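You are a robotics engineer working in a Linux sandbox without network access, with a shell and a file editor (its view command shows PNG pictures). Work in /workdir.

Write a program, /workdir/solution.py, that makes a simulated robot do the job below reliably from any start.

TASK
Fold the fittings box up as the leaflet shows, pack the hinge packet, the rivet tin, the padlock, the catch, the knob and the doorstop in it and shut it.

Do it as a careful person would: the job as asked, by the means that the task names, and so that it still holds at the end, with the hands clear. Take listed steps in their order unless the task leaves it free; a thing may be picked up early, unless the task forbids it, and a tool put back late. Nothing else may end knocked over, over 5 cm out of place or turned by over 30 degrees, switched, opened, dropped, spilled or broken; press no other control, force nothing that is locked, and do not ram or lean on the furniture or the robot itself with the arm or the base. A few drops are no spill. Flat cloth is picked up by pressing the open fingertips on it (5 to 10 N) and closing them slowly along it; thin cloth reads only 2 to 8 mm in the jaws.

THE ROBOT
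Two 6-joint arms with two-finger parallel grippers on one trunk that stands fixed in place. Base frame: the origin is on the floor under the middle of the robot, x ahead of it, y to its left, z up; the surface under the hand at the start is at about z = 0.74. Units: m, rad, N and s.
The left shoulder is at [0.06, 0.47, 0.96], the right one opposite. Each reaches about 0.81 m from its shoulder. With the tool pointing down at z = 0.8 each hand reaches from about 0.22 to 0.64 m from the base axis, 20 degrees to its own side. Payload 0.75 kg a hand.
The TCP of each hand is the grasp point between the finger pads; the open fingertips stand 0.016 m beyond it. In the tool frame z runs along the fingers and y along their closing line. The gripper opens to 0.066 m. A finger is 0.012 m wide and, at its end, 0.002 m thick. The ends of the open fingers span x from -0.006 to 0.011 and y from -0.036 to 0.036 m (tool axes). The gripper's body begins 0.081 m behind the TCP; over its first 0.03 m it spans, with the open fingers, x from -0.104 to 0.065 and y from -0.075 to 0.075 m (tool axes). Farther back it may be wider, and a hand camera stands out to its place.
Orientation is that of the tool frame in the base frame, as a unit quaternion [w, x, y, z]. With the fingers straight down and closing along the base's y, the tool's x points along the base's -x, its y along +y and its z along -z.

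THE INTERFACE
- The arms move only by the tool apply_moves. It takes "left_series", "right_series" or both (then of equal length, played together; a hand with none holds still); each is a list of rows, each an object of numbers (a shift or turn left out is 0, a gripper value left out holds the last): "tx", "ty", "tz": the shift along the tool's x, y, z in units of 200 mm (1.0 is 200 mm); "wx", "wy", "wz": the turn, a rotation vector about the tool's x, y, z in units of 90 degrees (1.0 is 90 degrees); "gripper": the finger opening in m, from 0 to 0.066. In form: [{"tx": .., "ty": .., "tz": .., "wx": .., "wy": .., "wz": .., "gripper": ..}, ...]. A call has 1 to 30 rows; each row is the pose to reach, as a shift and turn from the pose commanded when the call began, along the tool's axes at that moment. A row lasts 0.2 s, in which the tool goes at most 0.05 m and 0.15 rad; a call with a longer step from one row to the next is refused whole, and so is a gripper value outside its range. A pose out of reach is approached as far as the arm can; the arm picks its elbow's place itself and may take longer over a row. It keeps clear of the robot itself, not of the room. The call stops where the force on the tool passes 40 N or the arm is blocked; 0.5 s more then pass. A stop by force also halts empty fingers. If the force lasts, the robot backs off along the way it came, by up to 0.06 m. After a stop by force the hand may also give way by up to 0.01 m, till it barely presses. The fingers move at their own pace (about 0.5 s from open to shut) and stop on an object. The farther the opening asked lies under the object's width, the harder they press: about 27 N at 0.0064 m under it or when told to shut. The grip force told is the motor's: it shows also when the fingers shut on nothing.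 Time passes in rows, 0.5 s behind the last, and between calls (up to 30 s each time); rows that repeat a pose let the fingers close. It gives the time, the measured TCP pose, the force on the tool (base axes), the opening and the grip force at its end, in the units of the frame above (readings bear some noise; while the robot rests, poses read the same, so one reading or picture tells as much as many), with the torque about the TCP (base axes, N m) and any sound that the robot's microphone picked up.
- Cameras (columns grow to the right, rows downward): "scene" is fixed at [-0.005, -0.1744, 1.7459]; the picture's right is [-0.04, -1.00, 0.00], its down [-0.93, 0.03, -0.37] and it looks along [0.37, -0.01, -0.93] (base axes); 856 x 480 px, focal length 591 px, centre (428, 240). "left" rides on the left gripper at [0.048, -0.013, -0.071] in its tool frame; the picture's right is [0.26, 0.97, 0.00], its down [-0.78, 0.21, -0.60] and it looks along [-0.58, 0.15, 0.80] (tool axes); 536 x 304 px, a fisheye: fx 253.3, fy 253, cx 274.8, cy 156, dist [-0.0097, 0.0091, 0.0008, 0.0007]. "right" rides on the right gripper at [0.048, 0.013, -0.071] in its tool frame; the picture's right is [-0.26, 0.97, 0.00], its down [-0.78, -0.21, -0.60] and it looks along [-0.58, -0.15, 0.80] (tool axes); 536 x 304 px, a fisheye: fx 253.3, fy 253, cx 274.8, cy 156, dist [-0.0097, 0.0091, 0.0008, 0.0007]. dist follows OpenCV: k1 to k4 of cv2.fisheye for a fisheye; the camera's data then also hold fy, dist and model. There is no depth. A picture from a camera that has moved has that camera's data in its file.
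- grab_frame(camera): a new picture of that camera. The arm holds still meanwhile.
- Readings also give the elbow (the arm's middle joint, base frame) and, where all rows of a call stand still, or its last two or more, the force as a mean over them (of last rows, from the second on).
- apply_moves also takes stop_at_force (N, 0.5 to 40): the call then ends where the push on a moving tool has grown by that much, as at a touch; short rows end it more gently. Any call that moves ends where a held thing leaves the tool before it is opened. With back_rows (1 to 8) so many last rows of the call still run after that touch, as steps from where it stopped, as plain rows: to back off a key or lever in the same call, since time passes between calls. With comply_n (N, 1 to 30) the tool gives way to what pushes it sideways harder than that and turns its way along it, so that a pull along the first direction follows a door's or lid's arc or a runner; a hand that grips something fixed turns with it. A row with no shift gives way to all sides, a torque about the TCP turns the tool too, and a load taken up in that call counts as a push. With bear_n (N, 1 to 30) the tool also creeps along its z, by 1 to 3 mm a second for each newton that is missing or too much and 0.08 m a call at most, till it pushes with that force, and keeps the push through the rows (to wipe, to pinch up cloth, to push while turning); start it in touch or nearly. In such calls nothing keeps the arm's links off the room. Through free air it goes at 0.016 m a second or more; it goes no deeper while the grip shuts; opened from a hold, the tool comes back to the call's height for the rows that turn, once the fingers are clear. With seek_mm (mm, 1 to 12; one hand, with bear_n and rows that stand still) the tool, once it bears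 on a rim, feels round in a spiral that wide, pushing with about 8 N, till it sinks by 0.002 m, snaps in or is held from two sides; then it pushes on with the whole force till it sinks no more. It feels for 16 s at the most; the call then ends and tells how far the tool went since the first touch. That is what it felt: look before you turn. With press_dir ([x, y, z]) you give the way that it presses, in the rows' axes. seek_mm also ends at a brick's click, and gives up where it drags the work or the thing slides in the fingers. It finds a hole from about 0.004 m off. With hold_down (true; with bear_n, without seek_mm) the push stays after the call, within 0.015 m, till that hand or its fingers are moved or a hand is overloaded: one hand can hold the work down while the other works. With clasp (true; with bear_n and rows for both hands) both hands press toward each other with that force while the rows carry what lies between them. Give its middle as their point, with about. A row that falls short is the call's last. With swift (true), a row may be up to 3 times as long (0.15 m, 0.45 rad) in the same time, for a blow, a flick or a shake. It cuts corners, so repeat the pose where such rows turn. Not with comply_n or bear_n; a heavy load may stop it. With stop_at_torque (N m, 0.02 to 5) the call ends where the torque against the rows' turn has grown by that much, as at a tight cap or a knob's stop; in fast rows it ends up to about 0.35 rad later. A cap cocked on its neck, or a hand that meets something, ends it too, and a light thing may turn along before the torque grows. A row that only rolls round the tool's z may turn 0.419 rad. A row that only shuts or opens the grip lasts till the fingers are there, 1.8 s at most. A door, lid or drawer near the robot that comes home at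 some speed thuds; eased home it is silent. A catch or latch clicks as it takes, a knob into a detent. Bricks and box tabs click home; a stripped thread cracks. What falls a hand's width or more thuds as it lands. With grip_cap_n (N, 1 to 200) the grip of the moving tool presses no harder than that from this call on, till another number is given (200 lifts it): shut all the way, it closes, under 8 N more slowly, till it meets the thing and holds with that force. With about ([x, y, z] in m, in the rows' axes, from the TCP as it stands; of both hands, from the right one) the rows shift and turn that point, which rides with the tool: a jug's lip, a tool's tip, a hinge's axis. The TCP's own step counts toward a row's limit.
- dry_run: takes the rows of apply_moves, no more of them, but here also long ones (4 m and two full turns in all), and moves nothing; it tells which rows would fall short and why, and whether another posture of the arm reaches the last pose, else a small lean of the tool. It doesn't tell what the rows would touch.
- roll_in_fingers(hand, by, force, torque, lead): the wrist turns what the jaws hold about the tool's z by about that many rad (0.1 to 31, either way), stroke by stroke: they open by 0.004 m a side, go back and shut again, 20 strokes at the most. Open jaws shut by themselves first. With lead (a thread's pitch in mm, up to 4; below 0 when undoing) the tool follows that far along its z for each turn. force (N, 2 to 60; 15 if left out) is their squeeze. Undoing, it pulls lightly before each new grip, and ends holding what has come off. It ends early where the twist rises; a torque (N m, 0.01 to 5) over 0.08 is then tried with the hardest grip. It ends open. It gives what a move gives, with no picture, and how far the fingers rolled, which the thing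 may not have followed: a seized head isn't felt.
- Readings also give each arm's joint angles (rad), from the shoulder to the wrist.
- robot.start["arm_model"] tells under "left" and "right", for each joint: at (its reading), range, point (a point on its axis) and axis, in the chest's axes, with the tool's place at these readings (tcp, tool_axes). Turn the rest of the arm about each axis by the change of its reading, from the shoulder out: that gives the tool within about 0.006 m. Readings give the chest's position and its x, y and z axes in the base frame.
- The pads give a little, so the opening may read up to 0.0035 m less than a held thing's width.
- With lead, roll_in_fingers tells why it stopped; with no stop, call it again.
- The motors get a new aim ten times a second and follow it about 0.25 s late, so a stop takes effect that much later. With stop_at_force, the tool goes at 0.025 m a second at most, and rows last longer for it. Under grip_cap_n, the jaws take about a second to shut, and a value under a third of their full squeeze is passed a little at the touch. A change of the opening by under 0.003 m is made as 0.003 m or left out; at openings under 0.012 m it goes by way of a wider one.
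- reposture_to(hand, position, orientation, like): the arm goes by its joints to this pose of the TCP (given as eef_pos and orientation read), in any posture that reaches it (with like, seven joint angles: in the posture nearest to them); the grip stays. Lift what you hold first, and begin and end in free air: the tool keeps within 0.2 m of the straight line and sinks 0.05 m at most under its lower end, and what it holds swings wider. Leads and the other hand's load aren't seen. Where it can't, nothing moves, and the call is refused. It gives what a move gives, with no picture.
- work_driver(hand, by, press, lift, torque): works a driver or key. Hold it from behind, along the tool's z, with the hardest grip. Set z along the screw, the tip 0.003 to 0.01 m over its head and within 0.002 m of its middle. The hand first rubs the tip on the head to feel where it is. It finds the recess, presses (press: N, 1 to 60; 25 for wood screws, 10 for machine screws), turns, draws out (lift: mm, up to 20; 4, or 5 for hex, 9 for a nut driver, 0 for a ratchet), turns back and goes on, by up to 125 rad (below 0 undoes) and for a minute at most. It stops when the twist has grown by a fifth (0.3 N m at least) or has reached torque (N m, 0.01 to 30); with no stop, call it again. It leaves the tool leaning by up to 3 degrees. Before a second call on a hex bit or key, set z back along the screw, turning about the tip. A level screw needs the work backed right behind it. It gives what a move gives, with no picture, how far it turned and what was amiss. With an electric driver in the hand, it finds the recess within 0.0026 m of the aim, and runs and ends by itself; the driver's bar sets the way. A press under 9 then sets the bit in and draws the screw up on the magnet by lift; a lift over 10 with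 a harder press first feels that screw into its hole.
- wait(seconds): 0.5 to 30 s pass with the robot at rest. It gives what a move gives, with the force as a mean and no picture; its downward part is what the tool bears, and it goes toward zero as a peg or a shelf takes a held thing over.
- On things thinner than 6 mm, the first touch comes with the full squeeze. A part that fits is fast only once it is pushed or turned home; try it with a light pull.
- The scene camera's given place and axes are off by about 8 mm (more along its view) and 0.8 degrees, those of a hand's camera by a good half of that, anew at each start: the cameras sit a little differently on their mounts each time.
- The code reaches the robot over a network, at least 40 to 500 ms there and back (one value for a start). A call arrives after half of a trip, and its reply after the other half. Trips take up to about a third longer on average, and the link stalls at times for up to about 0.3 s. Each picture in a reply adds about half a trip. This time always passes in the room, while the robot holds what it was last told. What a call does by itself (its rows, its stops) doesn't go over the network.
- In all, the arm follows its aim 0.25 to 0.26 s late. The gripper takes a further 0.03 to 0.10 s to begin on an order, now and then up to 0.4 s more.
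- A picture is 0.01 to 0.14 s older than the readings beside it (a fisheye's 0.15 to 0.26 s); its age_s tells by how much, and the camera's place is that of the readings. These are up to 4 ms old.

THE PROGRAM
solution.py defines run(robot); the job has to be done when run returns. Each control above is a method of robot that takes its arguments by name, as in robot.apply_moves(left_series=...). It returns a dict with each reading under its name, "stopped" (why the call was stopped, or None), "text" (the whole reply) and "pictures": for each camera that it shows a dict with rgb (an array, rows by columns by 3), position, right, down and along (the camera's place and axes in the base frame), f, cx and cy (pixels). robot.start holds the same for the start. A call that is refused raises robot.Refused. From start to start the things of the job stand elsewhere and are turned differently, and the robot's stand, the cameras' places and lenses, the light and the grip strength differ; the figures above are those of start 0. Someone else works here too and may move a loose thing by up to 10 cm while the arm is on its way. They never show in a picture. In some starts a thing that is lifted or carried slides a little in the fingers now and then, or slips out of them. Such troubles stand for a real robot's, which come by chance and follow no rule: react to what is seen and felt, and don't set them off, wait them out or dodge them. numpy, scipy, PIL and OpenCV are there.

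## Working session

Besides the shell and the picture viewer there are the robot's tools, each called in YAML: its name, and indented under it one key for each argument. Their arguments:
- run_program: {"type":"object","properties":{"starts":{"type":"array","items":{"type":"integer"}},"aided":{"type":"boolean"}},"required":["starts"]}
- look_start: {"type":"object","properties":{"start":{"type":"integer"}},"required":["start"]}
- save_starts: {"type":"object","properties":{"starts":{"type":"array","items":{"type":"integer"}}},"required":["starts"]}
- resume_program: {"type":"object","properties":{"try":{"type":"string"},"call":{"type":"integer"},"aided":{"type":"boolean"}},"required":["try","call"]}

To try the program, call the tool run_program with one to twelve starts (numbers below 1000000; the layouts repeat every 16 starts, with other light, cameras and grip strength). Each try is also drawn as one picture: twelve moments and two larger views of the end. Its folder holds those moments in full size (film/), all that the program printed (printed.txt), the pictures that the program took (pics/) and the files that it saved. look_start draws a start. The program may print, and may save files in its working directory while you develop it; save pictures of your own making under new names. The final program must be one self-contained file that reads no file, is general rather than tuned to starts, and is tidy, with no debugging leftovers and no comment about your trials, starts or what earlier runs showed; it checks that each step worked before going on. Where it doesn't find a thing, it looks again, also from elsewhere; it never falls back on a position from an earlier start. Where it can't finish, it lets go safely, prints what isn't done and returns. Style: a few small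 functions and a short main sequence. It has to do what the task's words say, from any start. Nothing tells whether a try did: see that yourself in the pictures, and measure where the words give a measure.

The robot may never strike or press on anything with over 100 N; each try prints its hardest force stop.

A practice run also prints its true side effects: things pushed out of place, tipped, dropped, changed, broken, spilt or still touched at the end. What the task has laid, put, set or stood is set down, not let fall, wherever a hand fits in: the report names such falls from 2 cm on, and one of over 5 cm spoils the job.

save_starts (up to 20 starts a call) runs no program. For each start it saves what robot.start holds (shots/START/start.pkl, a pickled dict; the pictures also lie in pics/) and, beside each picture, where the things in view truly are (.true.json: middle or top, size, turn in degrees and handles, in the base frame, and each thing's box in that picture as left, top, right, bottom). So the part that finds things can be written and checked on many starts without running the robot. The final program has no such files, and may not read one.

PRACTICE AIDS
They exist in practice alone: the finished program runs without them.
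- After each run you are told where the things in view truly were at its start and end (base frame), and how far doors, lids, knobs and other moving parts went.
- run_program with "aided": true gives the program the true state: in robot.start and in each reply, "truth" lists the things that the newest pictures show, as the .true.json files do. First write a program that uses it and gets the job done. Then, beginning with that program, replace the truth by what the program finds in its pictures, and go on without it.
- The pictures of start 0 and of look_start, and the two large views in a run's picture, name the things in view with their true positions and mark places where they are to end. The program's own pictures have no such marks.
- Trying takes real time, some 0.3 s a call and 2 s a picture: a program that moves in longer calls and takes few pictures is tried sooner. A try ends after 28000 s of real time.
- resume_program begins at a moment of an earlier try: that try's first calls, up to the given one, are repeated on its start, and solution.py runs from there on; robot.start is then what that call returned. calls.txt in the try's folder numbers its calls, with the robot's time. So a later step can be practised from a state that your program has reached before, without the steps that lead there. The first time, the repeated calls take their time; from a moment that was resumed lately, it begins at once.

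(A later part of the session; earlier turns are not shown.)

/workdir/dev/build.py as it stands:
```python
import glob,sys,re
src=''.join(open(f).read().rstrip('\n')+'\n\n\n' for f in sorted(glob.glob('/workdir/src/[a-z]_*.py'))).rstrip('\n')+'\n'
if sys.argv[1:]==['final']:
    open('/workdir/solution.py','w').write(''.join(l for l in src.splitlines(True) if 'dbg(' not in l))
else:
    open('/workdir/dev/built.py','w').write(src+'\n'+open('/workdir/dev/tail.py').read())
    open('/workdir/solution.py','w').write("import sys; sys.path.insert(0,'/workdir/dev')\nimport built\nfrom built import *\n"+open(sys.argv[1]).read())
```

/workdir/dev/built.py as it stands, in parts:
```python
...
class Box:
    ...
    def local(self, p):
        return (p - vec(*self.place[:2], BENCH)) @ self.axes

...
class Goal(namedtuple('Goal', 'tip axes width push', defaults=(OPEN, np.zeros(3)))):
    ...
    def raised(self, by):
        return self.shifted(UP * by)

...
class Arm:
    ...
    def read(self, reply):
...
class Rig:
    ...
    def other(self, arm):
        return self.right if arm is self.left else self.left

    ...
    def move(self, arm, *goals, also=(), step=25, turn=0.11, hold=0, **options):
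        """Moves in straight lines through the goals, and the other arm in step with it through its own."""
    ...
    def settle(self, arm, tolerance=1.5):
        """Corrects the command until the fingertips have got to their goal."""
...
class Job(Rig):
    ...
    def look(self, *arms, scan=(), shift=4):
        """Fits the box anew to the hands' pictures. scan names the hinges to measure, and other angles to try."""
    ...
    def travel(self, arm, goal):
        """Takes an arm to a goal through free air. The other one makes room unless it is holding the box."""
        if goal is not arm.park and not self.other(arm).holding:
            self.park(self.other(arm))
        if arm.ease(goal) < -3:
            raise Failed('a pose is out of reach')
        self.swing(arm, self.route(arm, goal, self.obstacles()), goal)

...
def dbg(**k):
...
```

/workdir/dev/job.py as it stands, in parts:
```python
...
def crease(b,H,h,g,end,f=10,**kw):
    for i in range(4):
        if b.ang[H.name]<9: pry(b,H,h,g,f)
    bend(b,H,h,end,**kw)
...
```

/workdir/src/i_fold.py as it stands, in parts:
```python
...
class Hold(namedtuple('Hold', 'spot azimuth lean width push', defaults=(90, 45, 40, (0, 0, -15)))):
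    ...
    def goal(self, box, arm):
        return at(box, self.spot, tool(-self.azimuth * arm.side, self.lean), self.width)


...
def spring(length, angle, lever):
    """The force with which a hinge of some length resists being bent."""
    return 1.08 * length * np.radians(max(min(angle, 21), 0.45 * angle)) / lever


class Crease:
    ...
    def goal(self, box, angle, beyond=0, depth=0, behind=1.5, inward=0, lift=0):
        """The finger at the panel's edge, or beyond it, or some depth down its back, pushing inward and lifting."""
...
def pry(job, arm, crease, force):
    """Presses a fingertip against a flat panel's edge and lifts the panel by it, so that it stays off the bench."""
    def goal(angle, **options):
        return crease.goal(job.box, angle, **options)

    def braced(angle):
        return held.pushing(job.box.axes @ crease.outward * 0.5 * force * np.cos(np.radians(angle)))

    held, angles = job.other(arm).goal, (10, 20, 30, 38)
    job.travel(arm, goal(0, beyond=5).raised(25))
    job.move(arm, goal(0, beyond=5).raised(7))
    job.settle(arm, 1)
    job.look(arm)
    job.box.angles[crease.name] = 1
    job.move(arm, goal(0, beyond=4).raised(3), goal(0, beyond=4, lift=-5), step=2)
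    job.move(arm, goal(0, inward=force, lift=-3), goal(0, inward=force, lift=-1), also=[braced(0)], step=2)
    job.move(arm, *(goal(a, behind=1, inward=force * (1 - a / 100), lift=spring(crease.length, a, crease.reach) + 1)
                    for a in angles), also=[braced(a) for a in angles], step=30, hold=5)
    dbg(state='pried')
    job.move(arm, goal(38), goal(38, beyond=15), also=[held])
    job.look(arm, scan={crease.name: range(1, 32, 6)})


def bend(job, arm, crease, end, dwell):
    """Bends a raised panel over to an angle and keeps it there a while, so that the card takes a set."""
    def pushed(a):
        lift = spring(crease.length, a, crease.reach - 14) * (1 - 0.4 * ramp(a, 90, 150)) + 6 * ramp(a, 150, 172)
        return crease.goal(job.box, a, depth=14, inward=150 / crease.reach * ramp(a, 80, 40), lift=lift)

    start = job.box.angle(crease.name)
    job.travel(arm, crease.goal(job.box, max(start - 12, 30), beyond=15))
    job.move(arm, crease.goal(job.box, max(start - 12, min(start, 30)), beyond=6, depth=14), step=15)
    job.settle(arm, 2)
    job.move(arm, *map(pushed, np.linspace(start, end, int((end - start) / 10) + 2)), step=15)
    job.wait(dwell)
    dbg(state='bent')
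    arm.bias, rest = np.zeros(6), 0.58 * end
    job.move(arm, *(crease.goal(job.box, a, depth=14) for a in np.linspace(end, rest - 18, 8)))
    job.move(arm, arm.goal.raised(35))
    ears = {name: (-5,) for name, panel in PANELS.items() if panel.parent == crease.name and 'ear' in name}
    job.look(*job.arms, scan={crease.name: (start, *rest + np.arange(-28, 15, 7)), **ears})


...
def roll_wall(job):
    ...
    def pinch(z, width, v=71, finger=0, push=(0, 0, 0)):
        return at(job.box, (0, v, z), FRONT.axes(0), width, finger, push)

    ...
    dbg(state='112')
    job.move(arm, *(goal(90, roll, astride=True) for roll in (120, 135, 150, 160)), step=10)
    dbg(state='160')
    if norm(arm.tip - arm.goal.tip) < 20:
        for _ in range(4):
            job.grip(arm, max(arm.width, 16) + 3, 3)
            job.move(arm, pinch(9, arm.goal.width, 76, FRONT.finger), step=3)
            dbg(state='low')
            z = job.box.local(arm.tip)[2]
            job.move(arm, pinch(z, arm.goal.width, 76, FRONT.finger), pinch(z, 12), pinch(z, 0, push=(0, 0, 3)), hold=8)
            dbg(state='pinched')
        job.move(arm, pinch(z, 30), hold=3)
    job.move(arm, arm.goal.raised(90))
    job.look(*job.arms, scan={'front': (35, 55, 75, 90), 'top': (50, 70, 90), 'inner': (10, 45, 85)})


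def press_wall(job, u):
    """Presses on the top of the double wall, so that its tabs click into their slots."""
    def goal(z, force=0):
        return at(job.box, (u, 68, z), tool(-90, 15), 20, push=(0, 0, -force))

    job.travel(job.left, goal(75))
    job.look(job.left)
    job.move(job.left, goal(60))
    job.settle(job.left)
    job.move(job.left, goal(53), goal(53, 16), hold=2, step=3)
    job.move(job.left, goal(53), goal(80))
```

```bash
cd /workdir; for r in runs/065* runs/066*; do echo $r; grep -v "look l trial" $r/log.txt | cut -c1-200; done
```

```text
runs/065_start5
restored /workdir/runs/064_start5/log.txt 2
170 t321 look r press 0.58 [418  75   0] [-0.4 -8.7 -1.2]
TRIAL near side f10 t12 d(5, 3, 1) r1 x1 b0.5 [ 2.6  3.1 -0.1] [-0.6  3.   0.2] [-1.1  2.8  7.7] angle 8.6 slip 0.1 [ 0. -1.  0.]
TRIAL near side f10 t12 d(5, 5, 5) r1 x2 b0.5 [ 5.2  1.3 -0.2] [-0.3  0.3  0. ] [-1.3  0.2 10.3] angle 12.5 slip -0.7 [0. 0. 0.]
TRIAL near side f10 t7 d(5, 5, 5) r1 x2 b0.5 [ 5.5  2.9 -0.3] [-1.6  1.9 -0.2] [-2.7  1.8  8.6] angle 10.2 slip -0.3 [0. 0. 0.]
TRIAL near side f10 t12 d(5, 5, 0) r1 x2 b0.5 [5.5 1.7 0.1] [-2.8 -0.7  0.4] [-3.8 -0.6  9. ] angle 10.5 slip -0.4 [ 2. -2. -1.]
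   !! 221 stopped in row 4 (right hand): the force on the tool passed its limit at 40 N (the readings are from after the stop); the commanded pose is now the measured one
F stopped in row 4 (right hand): the force on the tool passed its limit at 40 N (the readings are from after the stop); the commanded pose is now the measured one
229 t396 look r press 0.57 [426  68  -1] [  0.5 -10.2  -1.2]
TRIAL near side f13 t12 d(5, 3, 1) r1 x1 b0.5 [4.7 2.3 0.1] [-3.3 -0.8  1.6] [-4.2 -1.  10. ] angle 12.0 slip -0.9 [ 3. -4. -1.]
TRIAL near side f10 t20 d(5, 5, 5) r1 x2 b0.5 [ 3.9 -0.3  0.4] [-0.7  0.1  0.3] [-1.3 -0.2  9.6] angle 11.3 slip -0.9 [0. 1. 0.]
TRIAL near side f10 t12 d(3, 3.5, 3.5) r1 x2 b0.5 [ 5.4  0.7 -0.1] [-1.4  1.1  0.1] [-2.3  1.  10.4] angle 11.9 slip -0.1 [1. 0. 0.]
   force 270 left [-27.  14.  10.] trial
TRIAL near side f13 t3 d(5, 5, 5) r1 x2 b0.5 [ 6.2  2.6 -0.2] [-1.6  1.6 -0.3] [-5.1  1.8  7.5] angle 8.9 slip -0.2 [ 4. -2. -1.]
TRIAL near side f13 t20 d(8, 8, 8) r1 x2 b0.5 [5.9 2.7 0.4] [0.4 1.8 0.4] [-0.   1.5  7.6] angle 8.4 slip -0.3 [-1.  0.  0.]
runs/066_start3
restored /workdir/runs/064_start3/log.txt 5
==== step 5 call 352 t646 cpu1 17:42 locking the front wall
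357 t654 state 85 [398  42   1] F=76 T=71 I=5 fs=75 ns=81 ffe=93 nfe=87 nbe=-18 l[ 2 90 58]e[ 1  6 -1]w66 r[ -7 -49   6]e[-2  1 -1]w66
360 t658 state 112 [398  42   1] F=85 T=88 I=29 fs=75 ns=81 ffe=93 nfe=92 nbe=-18 l[ 6 63 35]e[6 7 3]w48 r[ -7 -49   6]e[-2  1 -1]w66
362 t659 state 160 [398  42   1] F=89 T=98 I=62 fs=75 ns=81 ffe=90 nfe=90 nbe=-18 l[ 5 68 23]e[5 2 5]w25 r[ -7 -49   6]e[-2  1 -1]w66
365 t663 state low [398  42   1] F=89 T=97 I=61 fs=90 ns=81 ffe=90 nfe=90 nbe=-18 l[ 3 64 12]e[2 0 3]w28 r[ -7 -49   6]e[-2  1 -1]w66
367 t666 state pinched [397  43   2] F=90 T=70 I=110 fs=90 ns=81 ffe=90 nfe=90 nbe=-18 l[ 4 71 15]e[ 1 -1  2]w8 r[ -7 -50   6]e[-2  1  0]w66
370 t669 state low [397  43   2] F=90 T=70 I=109 fs=90 ns=81 ffe=90 nfe=90 nbe=-18 l[ 5 73  9]e[ 2  7 -1]w19 r[ -7 -50   6]e[-2  1  0]w66
372 t672 state pinched [397  43   2] F=90 T=70 I=110 fs=90 ns=81 ffe=90 nfe=90 nbe=-18 l[ 4 71  9]e[1 0 0]w8 r[ -7 -50   6]e[-2  1  0]w66
375 t674 state low [397  43   2] F=90 T=70 I=109 fs=90 ns=81 ffe=90 nfe=90 nbe=-18 l[ 6 73  8]e[ 3  6 -2]w19 r[ -7 -50   6]e[-2  1  0]w66
377 t678 state pinched [397  43   2] F=90 T=71 I=109 fs=90 ns=81 ffe=90 nfe=90 nbe=-18 l[ 5 71  8]e[2 0 0]w8 r[ -7 -49   6]e[-2  1  0]w66
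380 t681 state low [397  43   2] F=90 T=70 I=108 fs=90 ns=81 ffe=90 nfe=90 nbe=-18 l[ 6 73  8]e[ 3  6 -1]w19 r[ -7 -49   6]e[-2  1  0]w66
382 t684 state pinched [396  44   2] F=90 T=70 I=110 fs=90 ns=81 ffe=90 nfe=90 nbe=-18 l[ 5 71  9]e[1 1 0]w8 r[ -6 -50   6]e[-2  2 -1]w66
387 t687 look lr roll_wall 0.41 [390  42   2] [-6.1 -2.2  0.2] F=86/90 T=82/70 I=87/109 fs=81/90 ns=85/90 ffe=81/90 nfe=82/90
389 t692 look l press_wall 0.32 [393  43   2] [-2.6 -0.3  0.1] T=80/70 I=89/109
397 t702 look l press_wall 0.32 [394  42   2] [-1.5 -0.6  0.2] T=79/70 I=87/108
405 t712 look l press_wall 0.30 [394  42   2] [-2.2 -0.8  0.1] T=79/70 I=87/108 fs=74/88 ffe=81/90
409 t718 state clicks 0 [396  43   2] F=90 T=70 I=108 fs=88 ns=90 ffe=90 nfe=90 nbe=-18 l[-50  62  83]e[ 2 -1  2]w20 r[ -6 -49   5]e[-2  2 -1]w66
410 t718 FAILED the tabs do not click ['lock_front:1623'] l[-50  62  83]e[ 2 -1  2]w20 r[ -6 -49   5]e[-2  2 -1]w66
```

```bash
cd /workdir && ls runs/066_start3 runs/066_start3/film | head -40; tail -25 runs/066_start3/calls.txt | cut -c1-250; grep -n "def press" -A12 dev/*.py | grep -v built | head -40; grep -B3 -A3 "click" runs/04[4-9]*/printed.txt | cut -c1-250 | head -30
```

```text
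runs/066_start3:
calls.txt
ck5.pkl
film
film.png
log.txt
pics
printed.txt
solution.py
views.pkl

runs/066_start3/film:
00_0s.png
01_53s.png
02_97s.png
03_135s.png
04_204s.png
05_299s.png
06_416s.png
07_583s.png
08_663s.png
09_672s.png
10_681s.png
11_718s.png
386 687.1 s grab_frame
387 687.3 s grab_frame
388 692.5 s apply_moves
389 692.7 s grab_frame
390 694.1 s apply_moves
391 695.0 s apply_moves
392 695.8 s apply_moves
393 696.7 s apply_moves
394 699.0 s apply_moves
395 700.6 s apply_moves
396 701.9 s apply_moves
397 702.1 s grab_frame
398 703.5 s apply_moves
399 704.4 s apply_moves
400 705.2 s apply_moves
401 706.1 s apply_moves
402 708.4 s apply_moves
403 710.0 s apply_moves
404 711.5 s apply_moves
405 711.7 s grab_frame
406 713.1 s apply_moves
407 714.0 s apply_moves
408 716.2 s apply_moves
409 717.9 s apply_moves
410 718.0 s grab_frame
--
--
runs/044_start3/printed.txt-slid      t264 box 396,75,0,-178/0 front=89 top=73 inner=98 near_fear=90 far_fear=90 l[ 8 70 23] e[ 4 -1  7] F[ 1  0 14] r[ -1 -54   3] e[-2 -5 -2] F[ 6  7 16]
runs/044_start3/printed.txt-held      t265 box 397,74,1,-179/0 front=90 top=70 inner=110 near_fear=90 far_fear=90 l[ 9 71 24] e[5 0 7] F[ 0  2 -2] r[ -1 -54   3] e[-2 -6 -2] F[ 5  5 18]
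runs/044_start3/printed.txt-carried   t278 box 389,117,1,180/0 front=90 top=72 inner=109 l[11 71 23] e[1 0 6] F[-2  0 22] r[ -59 -538  244] e[ 0 -1  4] F[7 1 0]
runs/044_start3/printed.txt:   !! heard: click, click
runs/044_start3/printed.txt-press     t291 box 389,118,3,180/2 front=90 top=82 inner=97 near=89 far=89 near_fear=90 far_fear=90 l[ 0 64 54] e[0 0 0] F[ 5 -3 18] r[ -60 -540  244] e[-1 -2  4] F[ 4  1 -1]
runs/044_start3/printed.txt-rest      t292 box 386,122,1,-180/0 front=90 top=83 inner=96 near=89 far=89 near_fear=90 far_fear=90 l[  3  60 102] e[0 0 2] F[ 0 -1 -7] r[ -57 -544  244] e[-1 -2  4] F[4 1 0]
runs/044_start3/printed.txt-CKPT rolled call 190
```

```bash
cd /workdir && python3 dev/views.py 066_start3 386,387,389,397 2
```

```text
(no output)
```

View /workdir/tmp/a.png

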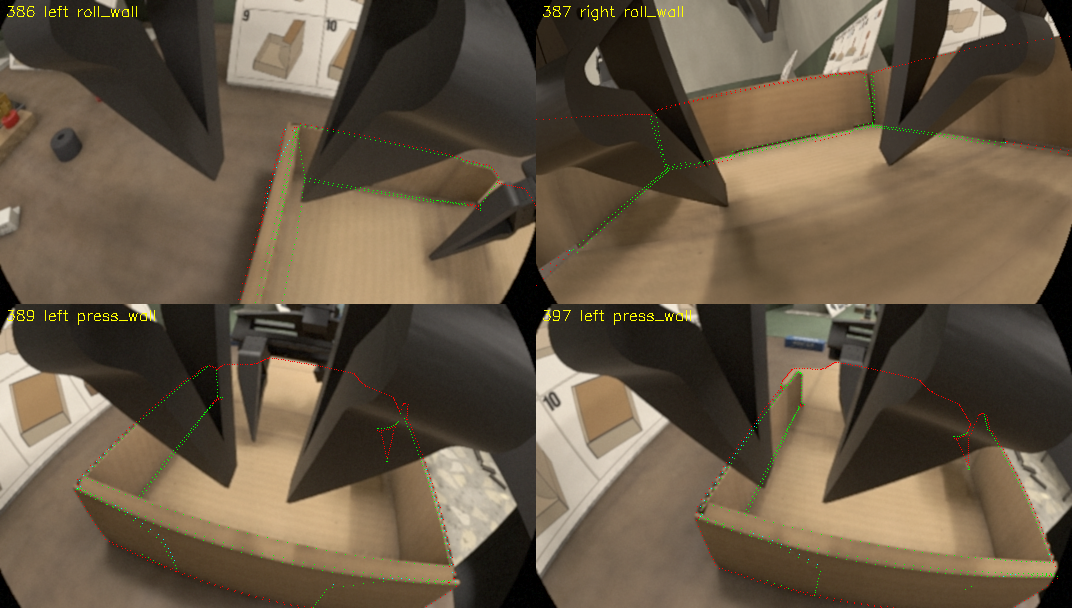

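```bash
cd /workdir && python3 - <<'E'
def sub(f,a,b,n=1):
    s=open(f).read(); assert s.count(a)>=1,(f,a); open(f,'w').write(s.replace(a,b) if n==0 else s.replace(a,b,n))
sub('src/i_fold.py','''            dbg(state='pinched')
        job.move(arm, pinch(z, 30), hold=3)
''','''            dbg(state='pinched')
            if arm.width < 9.5:
                break
        job.move(arm, pinch(z, 30), hold=3)
''')
sub('src/i_fold.py','''    job.move(job.left, goal(53), goal(53, 16), hold=2, step=3)
''','''    dbg(state='above')
    job.move(job.left, goal(53), goal(53, 16), hold=2, step=3)
    dbg(state='pressed')
''')
s=open('src/i_fold.py').read()
a=s.index("    held, angles = job.other(arm).goal, (10, 20, 30, 38)"); b=s.index("def bend(")
s=s[:a]+'''    def lift(*angles):
        job.move(arm, *(goal(a, behind=1, inward=force, lift=spring(crease.length, a, crease.reach) + force / 5)
                        for a in angles), also=[braced(a) for a in angles], step=30, hold=6)

    held = job.other(arm).goal
    job.travel(arm, goal(0, beyond=5).raised(25))
    job.move(arm, goal(0, beyond=5).raised(7))
    job.settle(arm, 1)
    job.look(arm)
    job.box.angles[crease.name] = 1
    job.move(arm, goal(0, beyond=4).raised(3), goal(0, beyond=4, lift=-5), step=2)
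    job.move(arm, goal(0, inward=force, lift=-4), goal(0, inward=force, lift=-1), also=[braced(0)], step=2)
    lift(12, 23)
    dbg(state='23')
    lift(26, 29, 32, 35)
    dbg(state='pried')
    job.move(arm, goal(35), goal(35, beyond=15), also=[held])
    job.look(arm, scan={crease.name: range(1, 32, 6)})


'''+s[b:]
open('src/i_fold.py','w').write(s)
E
python3 dev/build.py dev/m3.py
```

```text
(no output)
```

resume_program:
  try: "064_start3"
  call: 352
  aided: true

```text
start 3: the program ran to its end; ended at 685 s after 32 calls; force stops 0; side effects: order box is still touched; picture: runs/067_start3/film.png
truly, at the start (base frame, m): fittings box middle [0.431, 0.046, 0.741], turned 175.0 degrees; hinge packet middle [0.342, -0.304, 0.75], turned -164.0 degrees; fittings box inside top [0.431, 0.045, 0.743], turned 175.0 degrees; rivet tin middle [0.45, -0.361, 0.75], turned 37.0 degrees; padlock middle [0.686, -0.288, 0.748], turned 63.0 degrees; catch middle [0.304, 0.286, 0.748], turned -53.0 degrees; knob middle [0.542, 0.375, 0.752], turned 35.0 degrees; doorstop middle [0.468, 0.294, 0.751], turned -63.0 degrees; fittings box right front ear middle [0.318, 0.157, 0.741], turned to -0.0 degrees (shut 90.0, open 0.0); fittings box inner wall middle [0.445, 0.203, 0.741], turned to -0.0 degrees (shut 90.0, open 0.0); fittings box wall top middle [0.442, 0.174, 0.741], turned to -0.0 degrees (shut 90.0, open 0.0); fittings box front wall middle [0.44, 0.146, 0.741], turned to -0.0 degrees (shut 90.0, open 0.0); fittings box right lid wing middle [0.302, -0.14, 0.741], turned to 0.0 degrees (shut 90.0, open 0.0); fittings box lid middle [0.413, -0.147, 0.741], turned to 0.0 degrees (shut 90.0, open 0.0); fittings box right back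 ear middle [0.3, -0.041, 0.741], turned to 0.0 degrees (shut 90.0, open 0.0); fittings box right side middle [0.309, 0.058, 0.741], turned to 0.0 degrees (shut 90.0, open 0.0)
truly, at the end (base frame, m): fittings box middle [0.397, 0.043, 0.741], turned -178.0 degrees; hinge packet middle [0.559, -0.323, 0.75], turned -179.0 degrees; fittings box inside top [0.397, 0.041, 0.743], turned -178.0 degrees; rivet tin middle [0.45, -0.361, 0.75], turned 37.0 degrees; padlock middle [0.686, -0.288, 0.748], turned 63.0 degrees; catch middle [0.335, 0.36, 0.748], turned -45.0 degrees; knob middle [0.542, 0.375, 0.752], turned 35.0 degrees; fittings box back wall middle [0.4, -0.057, 0.742], turned to 0.4 degrees (shut 90.0, open 0.0); fittings box left front ear middle [0.464, 0.119, 0.769], turned to 83.5 degrees (shut 90.0, open 0.0); fittings box inner wall middle [0.395, 0.122, 0.794], turned to 59.8 degrees (shut 90.0, open 0.0); fittings box wall top middle [0.394, 0.147, 0.785], turned to 53.9 degrees (shut 90.0, open 0.0); fittings box front wall middle [0.394, 0.133, 0.762], turned to 51.6 degrees (shut 90.0, open 0.0); fittings box left side middle [0.496, 0.046, 0.767], turned to 85.2 degrees (shut 90.0, open 0.0); fittings box left back ear middle [0.499, -0.054, 0.767], turned to -0.4 degrees (shut 90.0, open 0.0); fittings box right back ear middle [0.294, -0.058, 0.767], turned to -18.1 degrees (shut 90.0, open 0.0); fittings box right side middle [0.3, 0.04, 0.767], turned to 88.5 degrees (shut 90.0, open 0.0)
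truly, parts that move: fittings box right front ear turns from 90 (shut) to 0 (open) degrees: -0 at the start, -0 to 92.5 on the way, 89.6 at the end; fittings box inner wall turns from 90 (shut) to 0 (open) degrees: -0 at the start, -0 to 109.6 on the way, 59.8 at the end; fittings box wall top turns from 90 (shut) to 0 (open) degrees: -0 at the start, -0 to 97.6 on the way, 53.9 at the end; fittings box front wall turns from 90 (shut) to 0 (open) degrees: -0 at the start, -0 to 90 on the way, 51.6 at the end; fittings box right lid wing turns from 90 (shut) to 0 (open) degrees: 0 at the start, 0 to 0 on the way, 0 at the end; fittings box lid turns from 90 (shut) to 0 (open) degrees: 0 at the start, 0 to 0 on the way, 0 at the end; fittings box right back ear turns from 90 (shut) to 0 (open) degrees: 0 at the start, -18.1 to 0 on the way, -18.1 at the end; fittings box right side turns from 90 (shut) to 0 (open) degrees: 0 at the start, 0 to 90.6 on the way, 88.5 at the end
Trouble: the box is not where it was expected
stopped in step 5
```

```bash
cd /workdir; for r in runs/067*; do echo $r; grep -v "look l trial" $r/log.txt | cut -c1-200; done
```

```text
runs/067_start3
restored /workdir/runs/066_start3/log.txt 5
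==== step 5 call 352 t646 cpu0 17:47 locking the front wall
357 t654 state 85 [398  42   1] F=76 T=72 I=5 fs=75 ns=81 ffe=94 nfe=87 nbe=-18 l[ 1 90 58]e[ 1  6 -1]w66 r[ -7 -49   5]e[-2  1 -1]w66
360 t658 state 112 [398  42   1] F=84 T=88 I=28 fs=75 ns=81 ffe=95 nfe=92 nbe=-18 l[ 7 63 36]e[6 7 3]w48 r[ -6 -49   5]e[-2  1 -1]w66
362 t660 state 160 [398  42   1] F=89 T=98 I=62 fs=75 ns=81 ffe=90 nfe=90 nbe=-18 l[ 6 68 23]e[5 1 5]w25 r[ -7 -49   5]e[-2  1 -1]w66
365 t663 state low [398  42   1] F=89 T=97 I=61 fs=90 ns=81 ffe=90 nfe=90 nbe=-18 l[ 3 64 12]e[3 1 2]w28 r[ -7 -49   5]e[-2  1 -1]w66
367 t666 state pinched [397  43   2] F=90 T=70 I=110 fs=90 ns=81 ffe=90 nfe=90 nbe=-18 l[ 4 71 15]e[1 0 2]w8 r[ -7 -49   6]e[-2  2  0]w66
372 t669 look lr roll_wall 0.38 [391  42   2] [-6.3 -0.8 -0.5] F=88/90 T=77/70 I=96/109 fs=83/90 ns=85/91 ffe=82/90 nfe=82/90
374 t675 look l press_wall 0.32 [394  42   2] [-2.6 -1.3 -0.3] T=76/70 I=97/108 ffe=85/90 nfe=84/90
378 t679 state above [397  43   2] F=90 T=70 I=108 fs=88 ns=91 ffe=90 nfe=90 nbe=-18 l[-3 63 61]e[-1  1  0]w20 r[ -7 -50   6]e[-2  1 -1]w66
380 t682 state pressed [397  43   2] F=87 T=78 I=63 fs=88 ns=90 ffe=89 nfe=90 nbe=-18 l[-2 63 55]e[0 1 1]w20 r[ -7 -49   6]e[-2  1 -1]w66
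384 t685 look l press_wall 0.15 [393  43   2] [-3.5 -0.4 -0. ] F=91/52 T=77/54 I=96/60 ffe=78/84 nfe=82/90
384 t685 FAILED the box is not where it was expected ['lock_front:1629', 'press_wall:1457', 'look:956'] l[52 62 80]e[ 4 -1  4]w20 r[ -7 -50   5]e[-2  1 -1]w66
```

```bash
cd /workdir && python3 - <<'E'
def sub(f,a,b,n=1):
    s=open(f).read(); assert s.count(a)>=1,(f,a); open(f,'w').write(s.replace(a,b) if n==0 else s.replace(a,b,n))
sub('src/i_fold.py','''        job.move(arm, pinch(z, 30), hold=3)
''','''        z = job.box.local(arm.tip)[2]
        job.move(arm, pinch(z, 0, push=(0, 0, -18)), hold=6)
        dbg(state='pushed')
        job.move(arm, pinch(z, 0, push=(0, 0, -18)), hold=6, grip_cap_n=14)
        dbg(state='cap14')
        job.move(arm, pinch(7, 0, push=(0, 0, -18)), hold=6, grip_cap_n=10, step=2)
        dbg(state='cap10')
        job.move(arm, pinch(7, 0), hold=3, grip_cap_n=200)
        dbg(state='full')
        job.move(arm, pinch(9, 30), hold=3)
        dbg(state='open')
''')
E
python3 dev/build.py dev/m3.py
```

```text
(no output)
```

resume_program:
  try: "064_start3"
  call: 352
  aided: true

```text
start 3: the program ran to its end; ended at 861 s after 140 calls; force stops 0; side effects: order box lid is still touched; picture: runs/068_start3/film.png
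truly, at the start (base frame, m): fittings box middle [0.431, 0.046, 0.741], turned 175.0 degrees; hinge packet middle [0.342, -0.304, 0.75], turned -164.0 degrees; fittings box inside top [0.431, 0.045, 0.743], turned 175.0 degrees; rivet tin middle [0.45, -0.361, 0.75], turned 37.0 degrees; padlock middle [0.686, -0.288, 0.748], turned 63.0 degrees; catch middle [0.304, 0.286, 0.748], turned -53.0 degrees; knob middle [0.542, 0.375, 0.752], turned 35.0 degrees; doorstop middle [0.468, 0.294, 0.751], turned -63.0 degrees; fittings box right front ear middle [0.318, 0.157, 0.741], turned to -0.0 degrees (shut 90.0, open 0.0); fittings box inner wall middle [0.445, 0.203, 0.741], turned to -0.0 degrees (shut 90.0, open 0.0); fittings box wall top middle [0.442, 0.174, 0.741], turned to -0.0 degrees (shut 90.0, open 0.0); fittings box front wall middle [0.44, 0.146, 0.741], turned to -0.0 degrees (shut 90.0, open 0.0); fittings box right lid wing middle [0.302, -0.14, 0.741], turned to 0.0 degrees (shut 90.0, open 0.0); fittings box lid middle [0.413, -0.147, 0.741], turned to 0.0 degrees (shut 90.0, open 0.0); fittings box right back ear middle [0.3, -0.041, 0.741], turned to 0.0 degrees (shut 90.0, open 0.0); fittings box right side middle [0.309, 0.058, 0.741], turned to 0.0 degrees (shut 90.0, open 0.0)
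truly, at the end (base frame, m): fittings box middle [0.405, 0.089, 0.742], turned -180.0 degrees; hinge packet middle [0.559, -0.323, 0.75], turned -179.0 degrees; fittings box inside top [0.405, 0.088, 0.743], turned -180.0 degrees; rivet tin middle [0.45, -0.361, 0.75], turned 37.0 degrees; padlock middle [0.686, -0.288, 0.748], turned 63.0 degrees; catch middle [0.335, 0.36, 0.748], turned -45.0 degrees; knob middle [0.542, 0.375, 0.752], turned 35.0 degrees; doorstop middle [0.445, 0.346, 0.751], turned -64.0 degrees; fittings box lid middle [0.406, -0.105, 0.741], turned to 0.1 degrees (shut 90.0, open 0.0); fittings box back wall middle [0.405, -0.01, 0.741], turned to -0.1 degrees (shut 90.0, open 0.0); fittings box left lid wing middle [0.493, -0.108, 0.76], turned to 103.6 degrees (shut 90.0, open 0.0); fittings box right lid wing middle [0.294, -0.108, 0.742], turned to 0.4 degrees (shut 90.0, open 0.0); fittings box right back ear middle [0.3, -0.009, 0.767], turned to -18.0 degrees (shut 90.0, open 0.0); fittings box lid flap middle [0.406, -0.195, 0.742], turned to 0.3 degrees (shut 90.0, open 0.0); fittings box left back ear middle [0.503, -0.01, 0.767], turned to -0.3 degrees (shut 90.0, open 0.0); fittings box right side middle [0.309, 0.089, 0.767], turned to 89.9 degrees (shut 90.0, open 0.0)
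truly, parts that move: fittings box right front ear turns from 90 (shut) to 0 (open) degrees: -0 at the start, -0 to 91.2 on the way, 89.6 at the end; fittings box inner wall turns from 90 (shut) to 0 (open) degrees: -0 at the start, -0 to 110 on the way, 99 at the end; fittings box wall top turns from 90 (shut) to 0 (open) degrees: -0 at the start, -0 to 97.3 on the way, 80.1 at the end; fittings box front wall turns from 90 (shut) to 0 (open) degrees: -0 at the start, -0 to 90 on the way, 89.5 at the end; fittings box right lid wing turns from 90 (shut) to 0 (open) degrees: 0 at the start, 0 to 0.4 on the way, 0.4 at the end; fittings box lid turns from 90 (shut) to 0 (open) degrees: 0 at the start, 0 to 0.1 on the way, 0.1 at the end; fittings box right back ear turns from 90 (shut) to 0 (open) degrees: 0 at the start, -18.1 to 0 on the way, -18 at the end; fittings box right side turns from 90 (shut) to 0 (open) degrees: 0 at the start, 0 to 90 on the way, 89.9 at the end
Trouble: the far wing does not stay up
stopped in step 6
```

```bash
cd /workdir; for r in runs/068*; do echo $r; grep -v "look l trial" $r/log.txt | cut -c1-200; done
```

```text
runs/068_start3
restored /workdir/runs/067_start3/log.txt 5
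==== step 5 call 352 t646 cpu0 17:50 locking the front wall
357 t654 state 85 [398  42   1] F=76 T=72 I=5 fs=75 ns=81 ffe=94 nfe=87 nbe=-18 l[ 1 90 58]e[ 1  6 -1]w66 r[ -7 -49   5]e[-2  1 -1]w66
360 t658 state 112 [398  42   1] F=83 T=84 I=34 fs=75 ns=81 ffe=92 nfe=89 nbe=-18 l[ 7 63 36]e[6 8 3]w48 r[ -6 -49   5]e[-2  1 -1]w66
362 t660 state 160 [398  42   1] F=89 T=97 I=62 fs=75 ns=81 ffe=90 nfe=90 nbe=-18 l[ 6 68 23]e[5 1 5]w25 r[ -7 -49   5]e[-2  1 -1]w66
365 t663 state low [398  42   1] F=89 T=97 I=62 fs=90 ns=81 ffe=90 nfe=90 nbe=-18 l[ 3 64 11]e[2 0 2]w28 r[ -7 -49   5]e[-2  1 -1]w66
367 t666 state pinched [398  42   1] F=90 T=70 I=110 fs=90 ns=81 ffe=90 nfe=90 nbe=-18 l[ 2 72 14]e[ 2 -1  2]w8 r[ -7 -49   6]e[-2  1 -1]w66
369 t669 state pushed [397  43   2] F=90 T=71 I=109 fs=90 ns=81 ffe=90 nfe=90 nbe=-18 l[ 3 71 13]e[ 0  0 -1]w8 r[ -7 -49   6]e[-2  2 -1]w66
371 t671 state cap14 [397  43   2] F=90 T=78 I=102 fs=90 ns=81 ffe=90 nfe=90 nbe=-18 l[ 3 71 13]e[ 0  0 -2]w9 r[ -7 -49   6]e[-2  2 -1]w66
   !! 373 heard: click, click
373 t674 state cap10 [397  44   2] F=90 T=80 I=100 fs=90 ns=81 ffe=90 nfe=90 nbe=-18 l[-1 70  3]e[-4  0 -4]w9 r[ -7 -50   6]e[-2  2 -1]w66
375 t676 state full [397  43   2] F=90 T=80 I=100 fs=90 ns=81 ffe=90 nfe=90 nbe=-18 l[ 0 72  4]e[-3  0 -3]w8 r[ -7 -49   6]e[-2  2 -1]w66
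377 t678 state open [397  43   2] F=90 T=80 I=99 fs=90 ns=81 ffe=90 nfe=90 nbe=-18 l[ 8 77  8]e[ 5  6 -1]w30 r[ -7 -49   6]e[-2  2 -1]w66
381 t680 look lr roll_wall 0.36 [390  41   2] [-7.4 -2.2 -0.5] F=85/90 T=91/80 I=80/99 fs=83/90 ffe=80/90 nfe=82/90
381 t680 state clicks 2 [397  43   2] F=90 T=80 I=99 fs=90 ns=90 ffe=90 nfe=90 nbe=-18 l[ 6 78 97]e[ 3  7 -3]w30 r[ -7 -49   6]e[-2  2 -1]w66
==== step 6 call 382 t680 cpu3 17:51 the wings and the flap
386 t692 look l press 0.38 [396  43   2] [-2.5 -1.2 -0.2] T=90/80 I=90/99
391 t700 look r press 0.49 [395  46   2] [-4.1  1.5 -0.4] T=90/80 I=90/99
395 t706 state dragged [403  91   1] T=80 I=99 nbe=-18 l[  0 -29   5]e[1 3 0]w50 r[  -8 -191    3]e[-2  1 -1]w50
400 t709 look lr drag 0.42 [401  90   1] [-3.3  0.5 -0.4] T=90/80 I=90/99
403 t718 look l press 0.49 [400  89   1] [-4.4 -1.3 -0.1] T=90/80 I=90/99
413 t732 look r pry 0.50 [402  91   1] [-2.3  2.1 -0.2] T=90/80 I=90/99
416 t737 state 23 [405  88   0] T=80 I=99 nbe=-18 fw=30 l[ -32 -182    9]e[ 1 -1  3]w42 r[  93 -202   28]e[-6 -5  4]w66
418 t740 state pried [405  88   0] T=80 I=99 nbe=-18 fw=13 l[ -32 -182    9]e[ 1 -1  3]w41 r[  60 -180   29]e[-35  17  -2]w66
421 t742 look r pry 0.45 [401  90   0] [-3.7  1.9  0.2] T=90/80 I=90/99 fw=11/13
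426 t752 state bent [405  89   0] T=80 I=99 nbe=-18 fw=172 l[ -32 -183    8]e[ 0 -1  2]w40 r[  46 -201   13]e[-2 -1 -2]w29
431 t755 look lr bend 0.38 [403  85   0] [-2.3 -4.  -0.1] T=90/80 I=90/99 fw=67/98
437 t767 state bent [405  89   0] T=80 I=99 nbe=-18 fw=172 l[ -32 -183    8]e[ 0 -1  2]w40 r[  46 -208   13]e[-2 -3 -2]w30
442 t771 look lr bend 0.38 [402  86  -1] [-2.6 -2.8 -1. ] T=90/80 I=90/99 fw=65/102
447 t784 state bent [405  89   0] T=80 I=99 nbe=-18 fw=172 l[ -32 -182    8]e[0 0 2]w40 r[  42 -206   14]e[-3 -2 -2]w28
452 t787 look lr bend 0.36 [402  85  -1] [-3.3 -4.  -0.8] T=90/80 I=90/99 fw=68/103
457 t800 state bent [405  89   0] T=80 I=99 nbe=-18 fw=172 l[ -32 -182    8]e[0 0 2]w40 r[  42 -207   14]e[-3 -1 -2]w30
462 t804 look lr bend 0.36 [403  85  -1] [-1.8 -3.5 -1.3] T=90/80 I=90/99 fw=69/104
467 t818 state bent [405  89   0] T=80 I=99 nbe=-18 fw=172 l[ -33 -182    8]e[0 0 2]w40 r[  42 -207   14]e[-3 -1 -2]w30
472 t822 look lr bend 0.35 [403  85  -1] [-1.7 -3.7 -1.1] T=90/80 I=90/99 fw=68/104
477 t837 state bent [405  89   0] T=80 I=99 nbe=-18 fw=172 l[ -32 -182    8]e[0 0 2]w40 r[  42 -208   14]e[-3 -2 -2]w28
482 t841 look lr bend 0.35 [402  85  -1] [-2.6 -3.6 -0.9] T=90/80 I=90/99 fw=69/104
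487 t856 state bent [405  89   0] T=80 I=99 nbe=-18 fw=172 l[ -32 -182    8]e[0 0 2]w40 r[  42 -207   14]e[-3 -1 -2]w28
492 t860 look lr bend 0.37 [402  85  -1] [-3.5 -4.5 -0.7] T=90/80 I=90/99 fw=69/104
492 t860 FAILED the far wing does not stay up ['fold_lid_panels:1650', 'fold:1348'] l[ -33 -182    9]e[0 0 2]w40 r[  63 -203   84]e[1 3 6]w66
```

```bash
cd /workdir && python3 dev/views.py 068_start3 380,381,421,430,431,442 2
```

```text
(no output)
```

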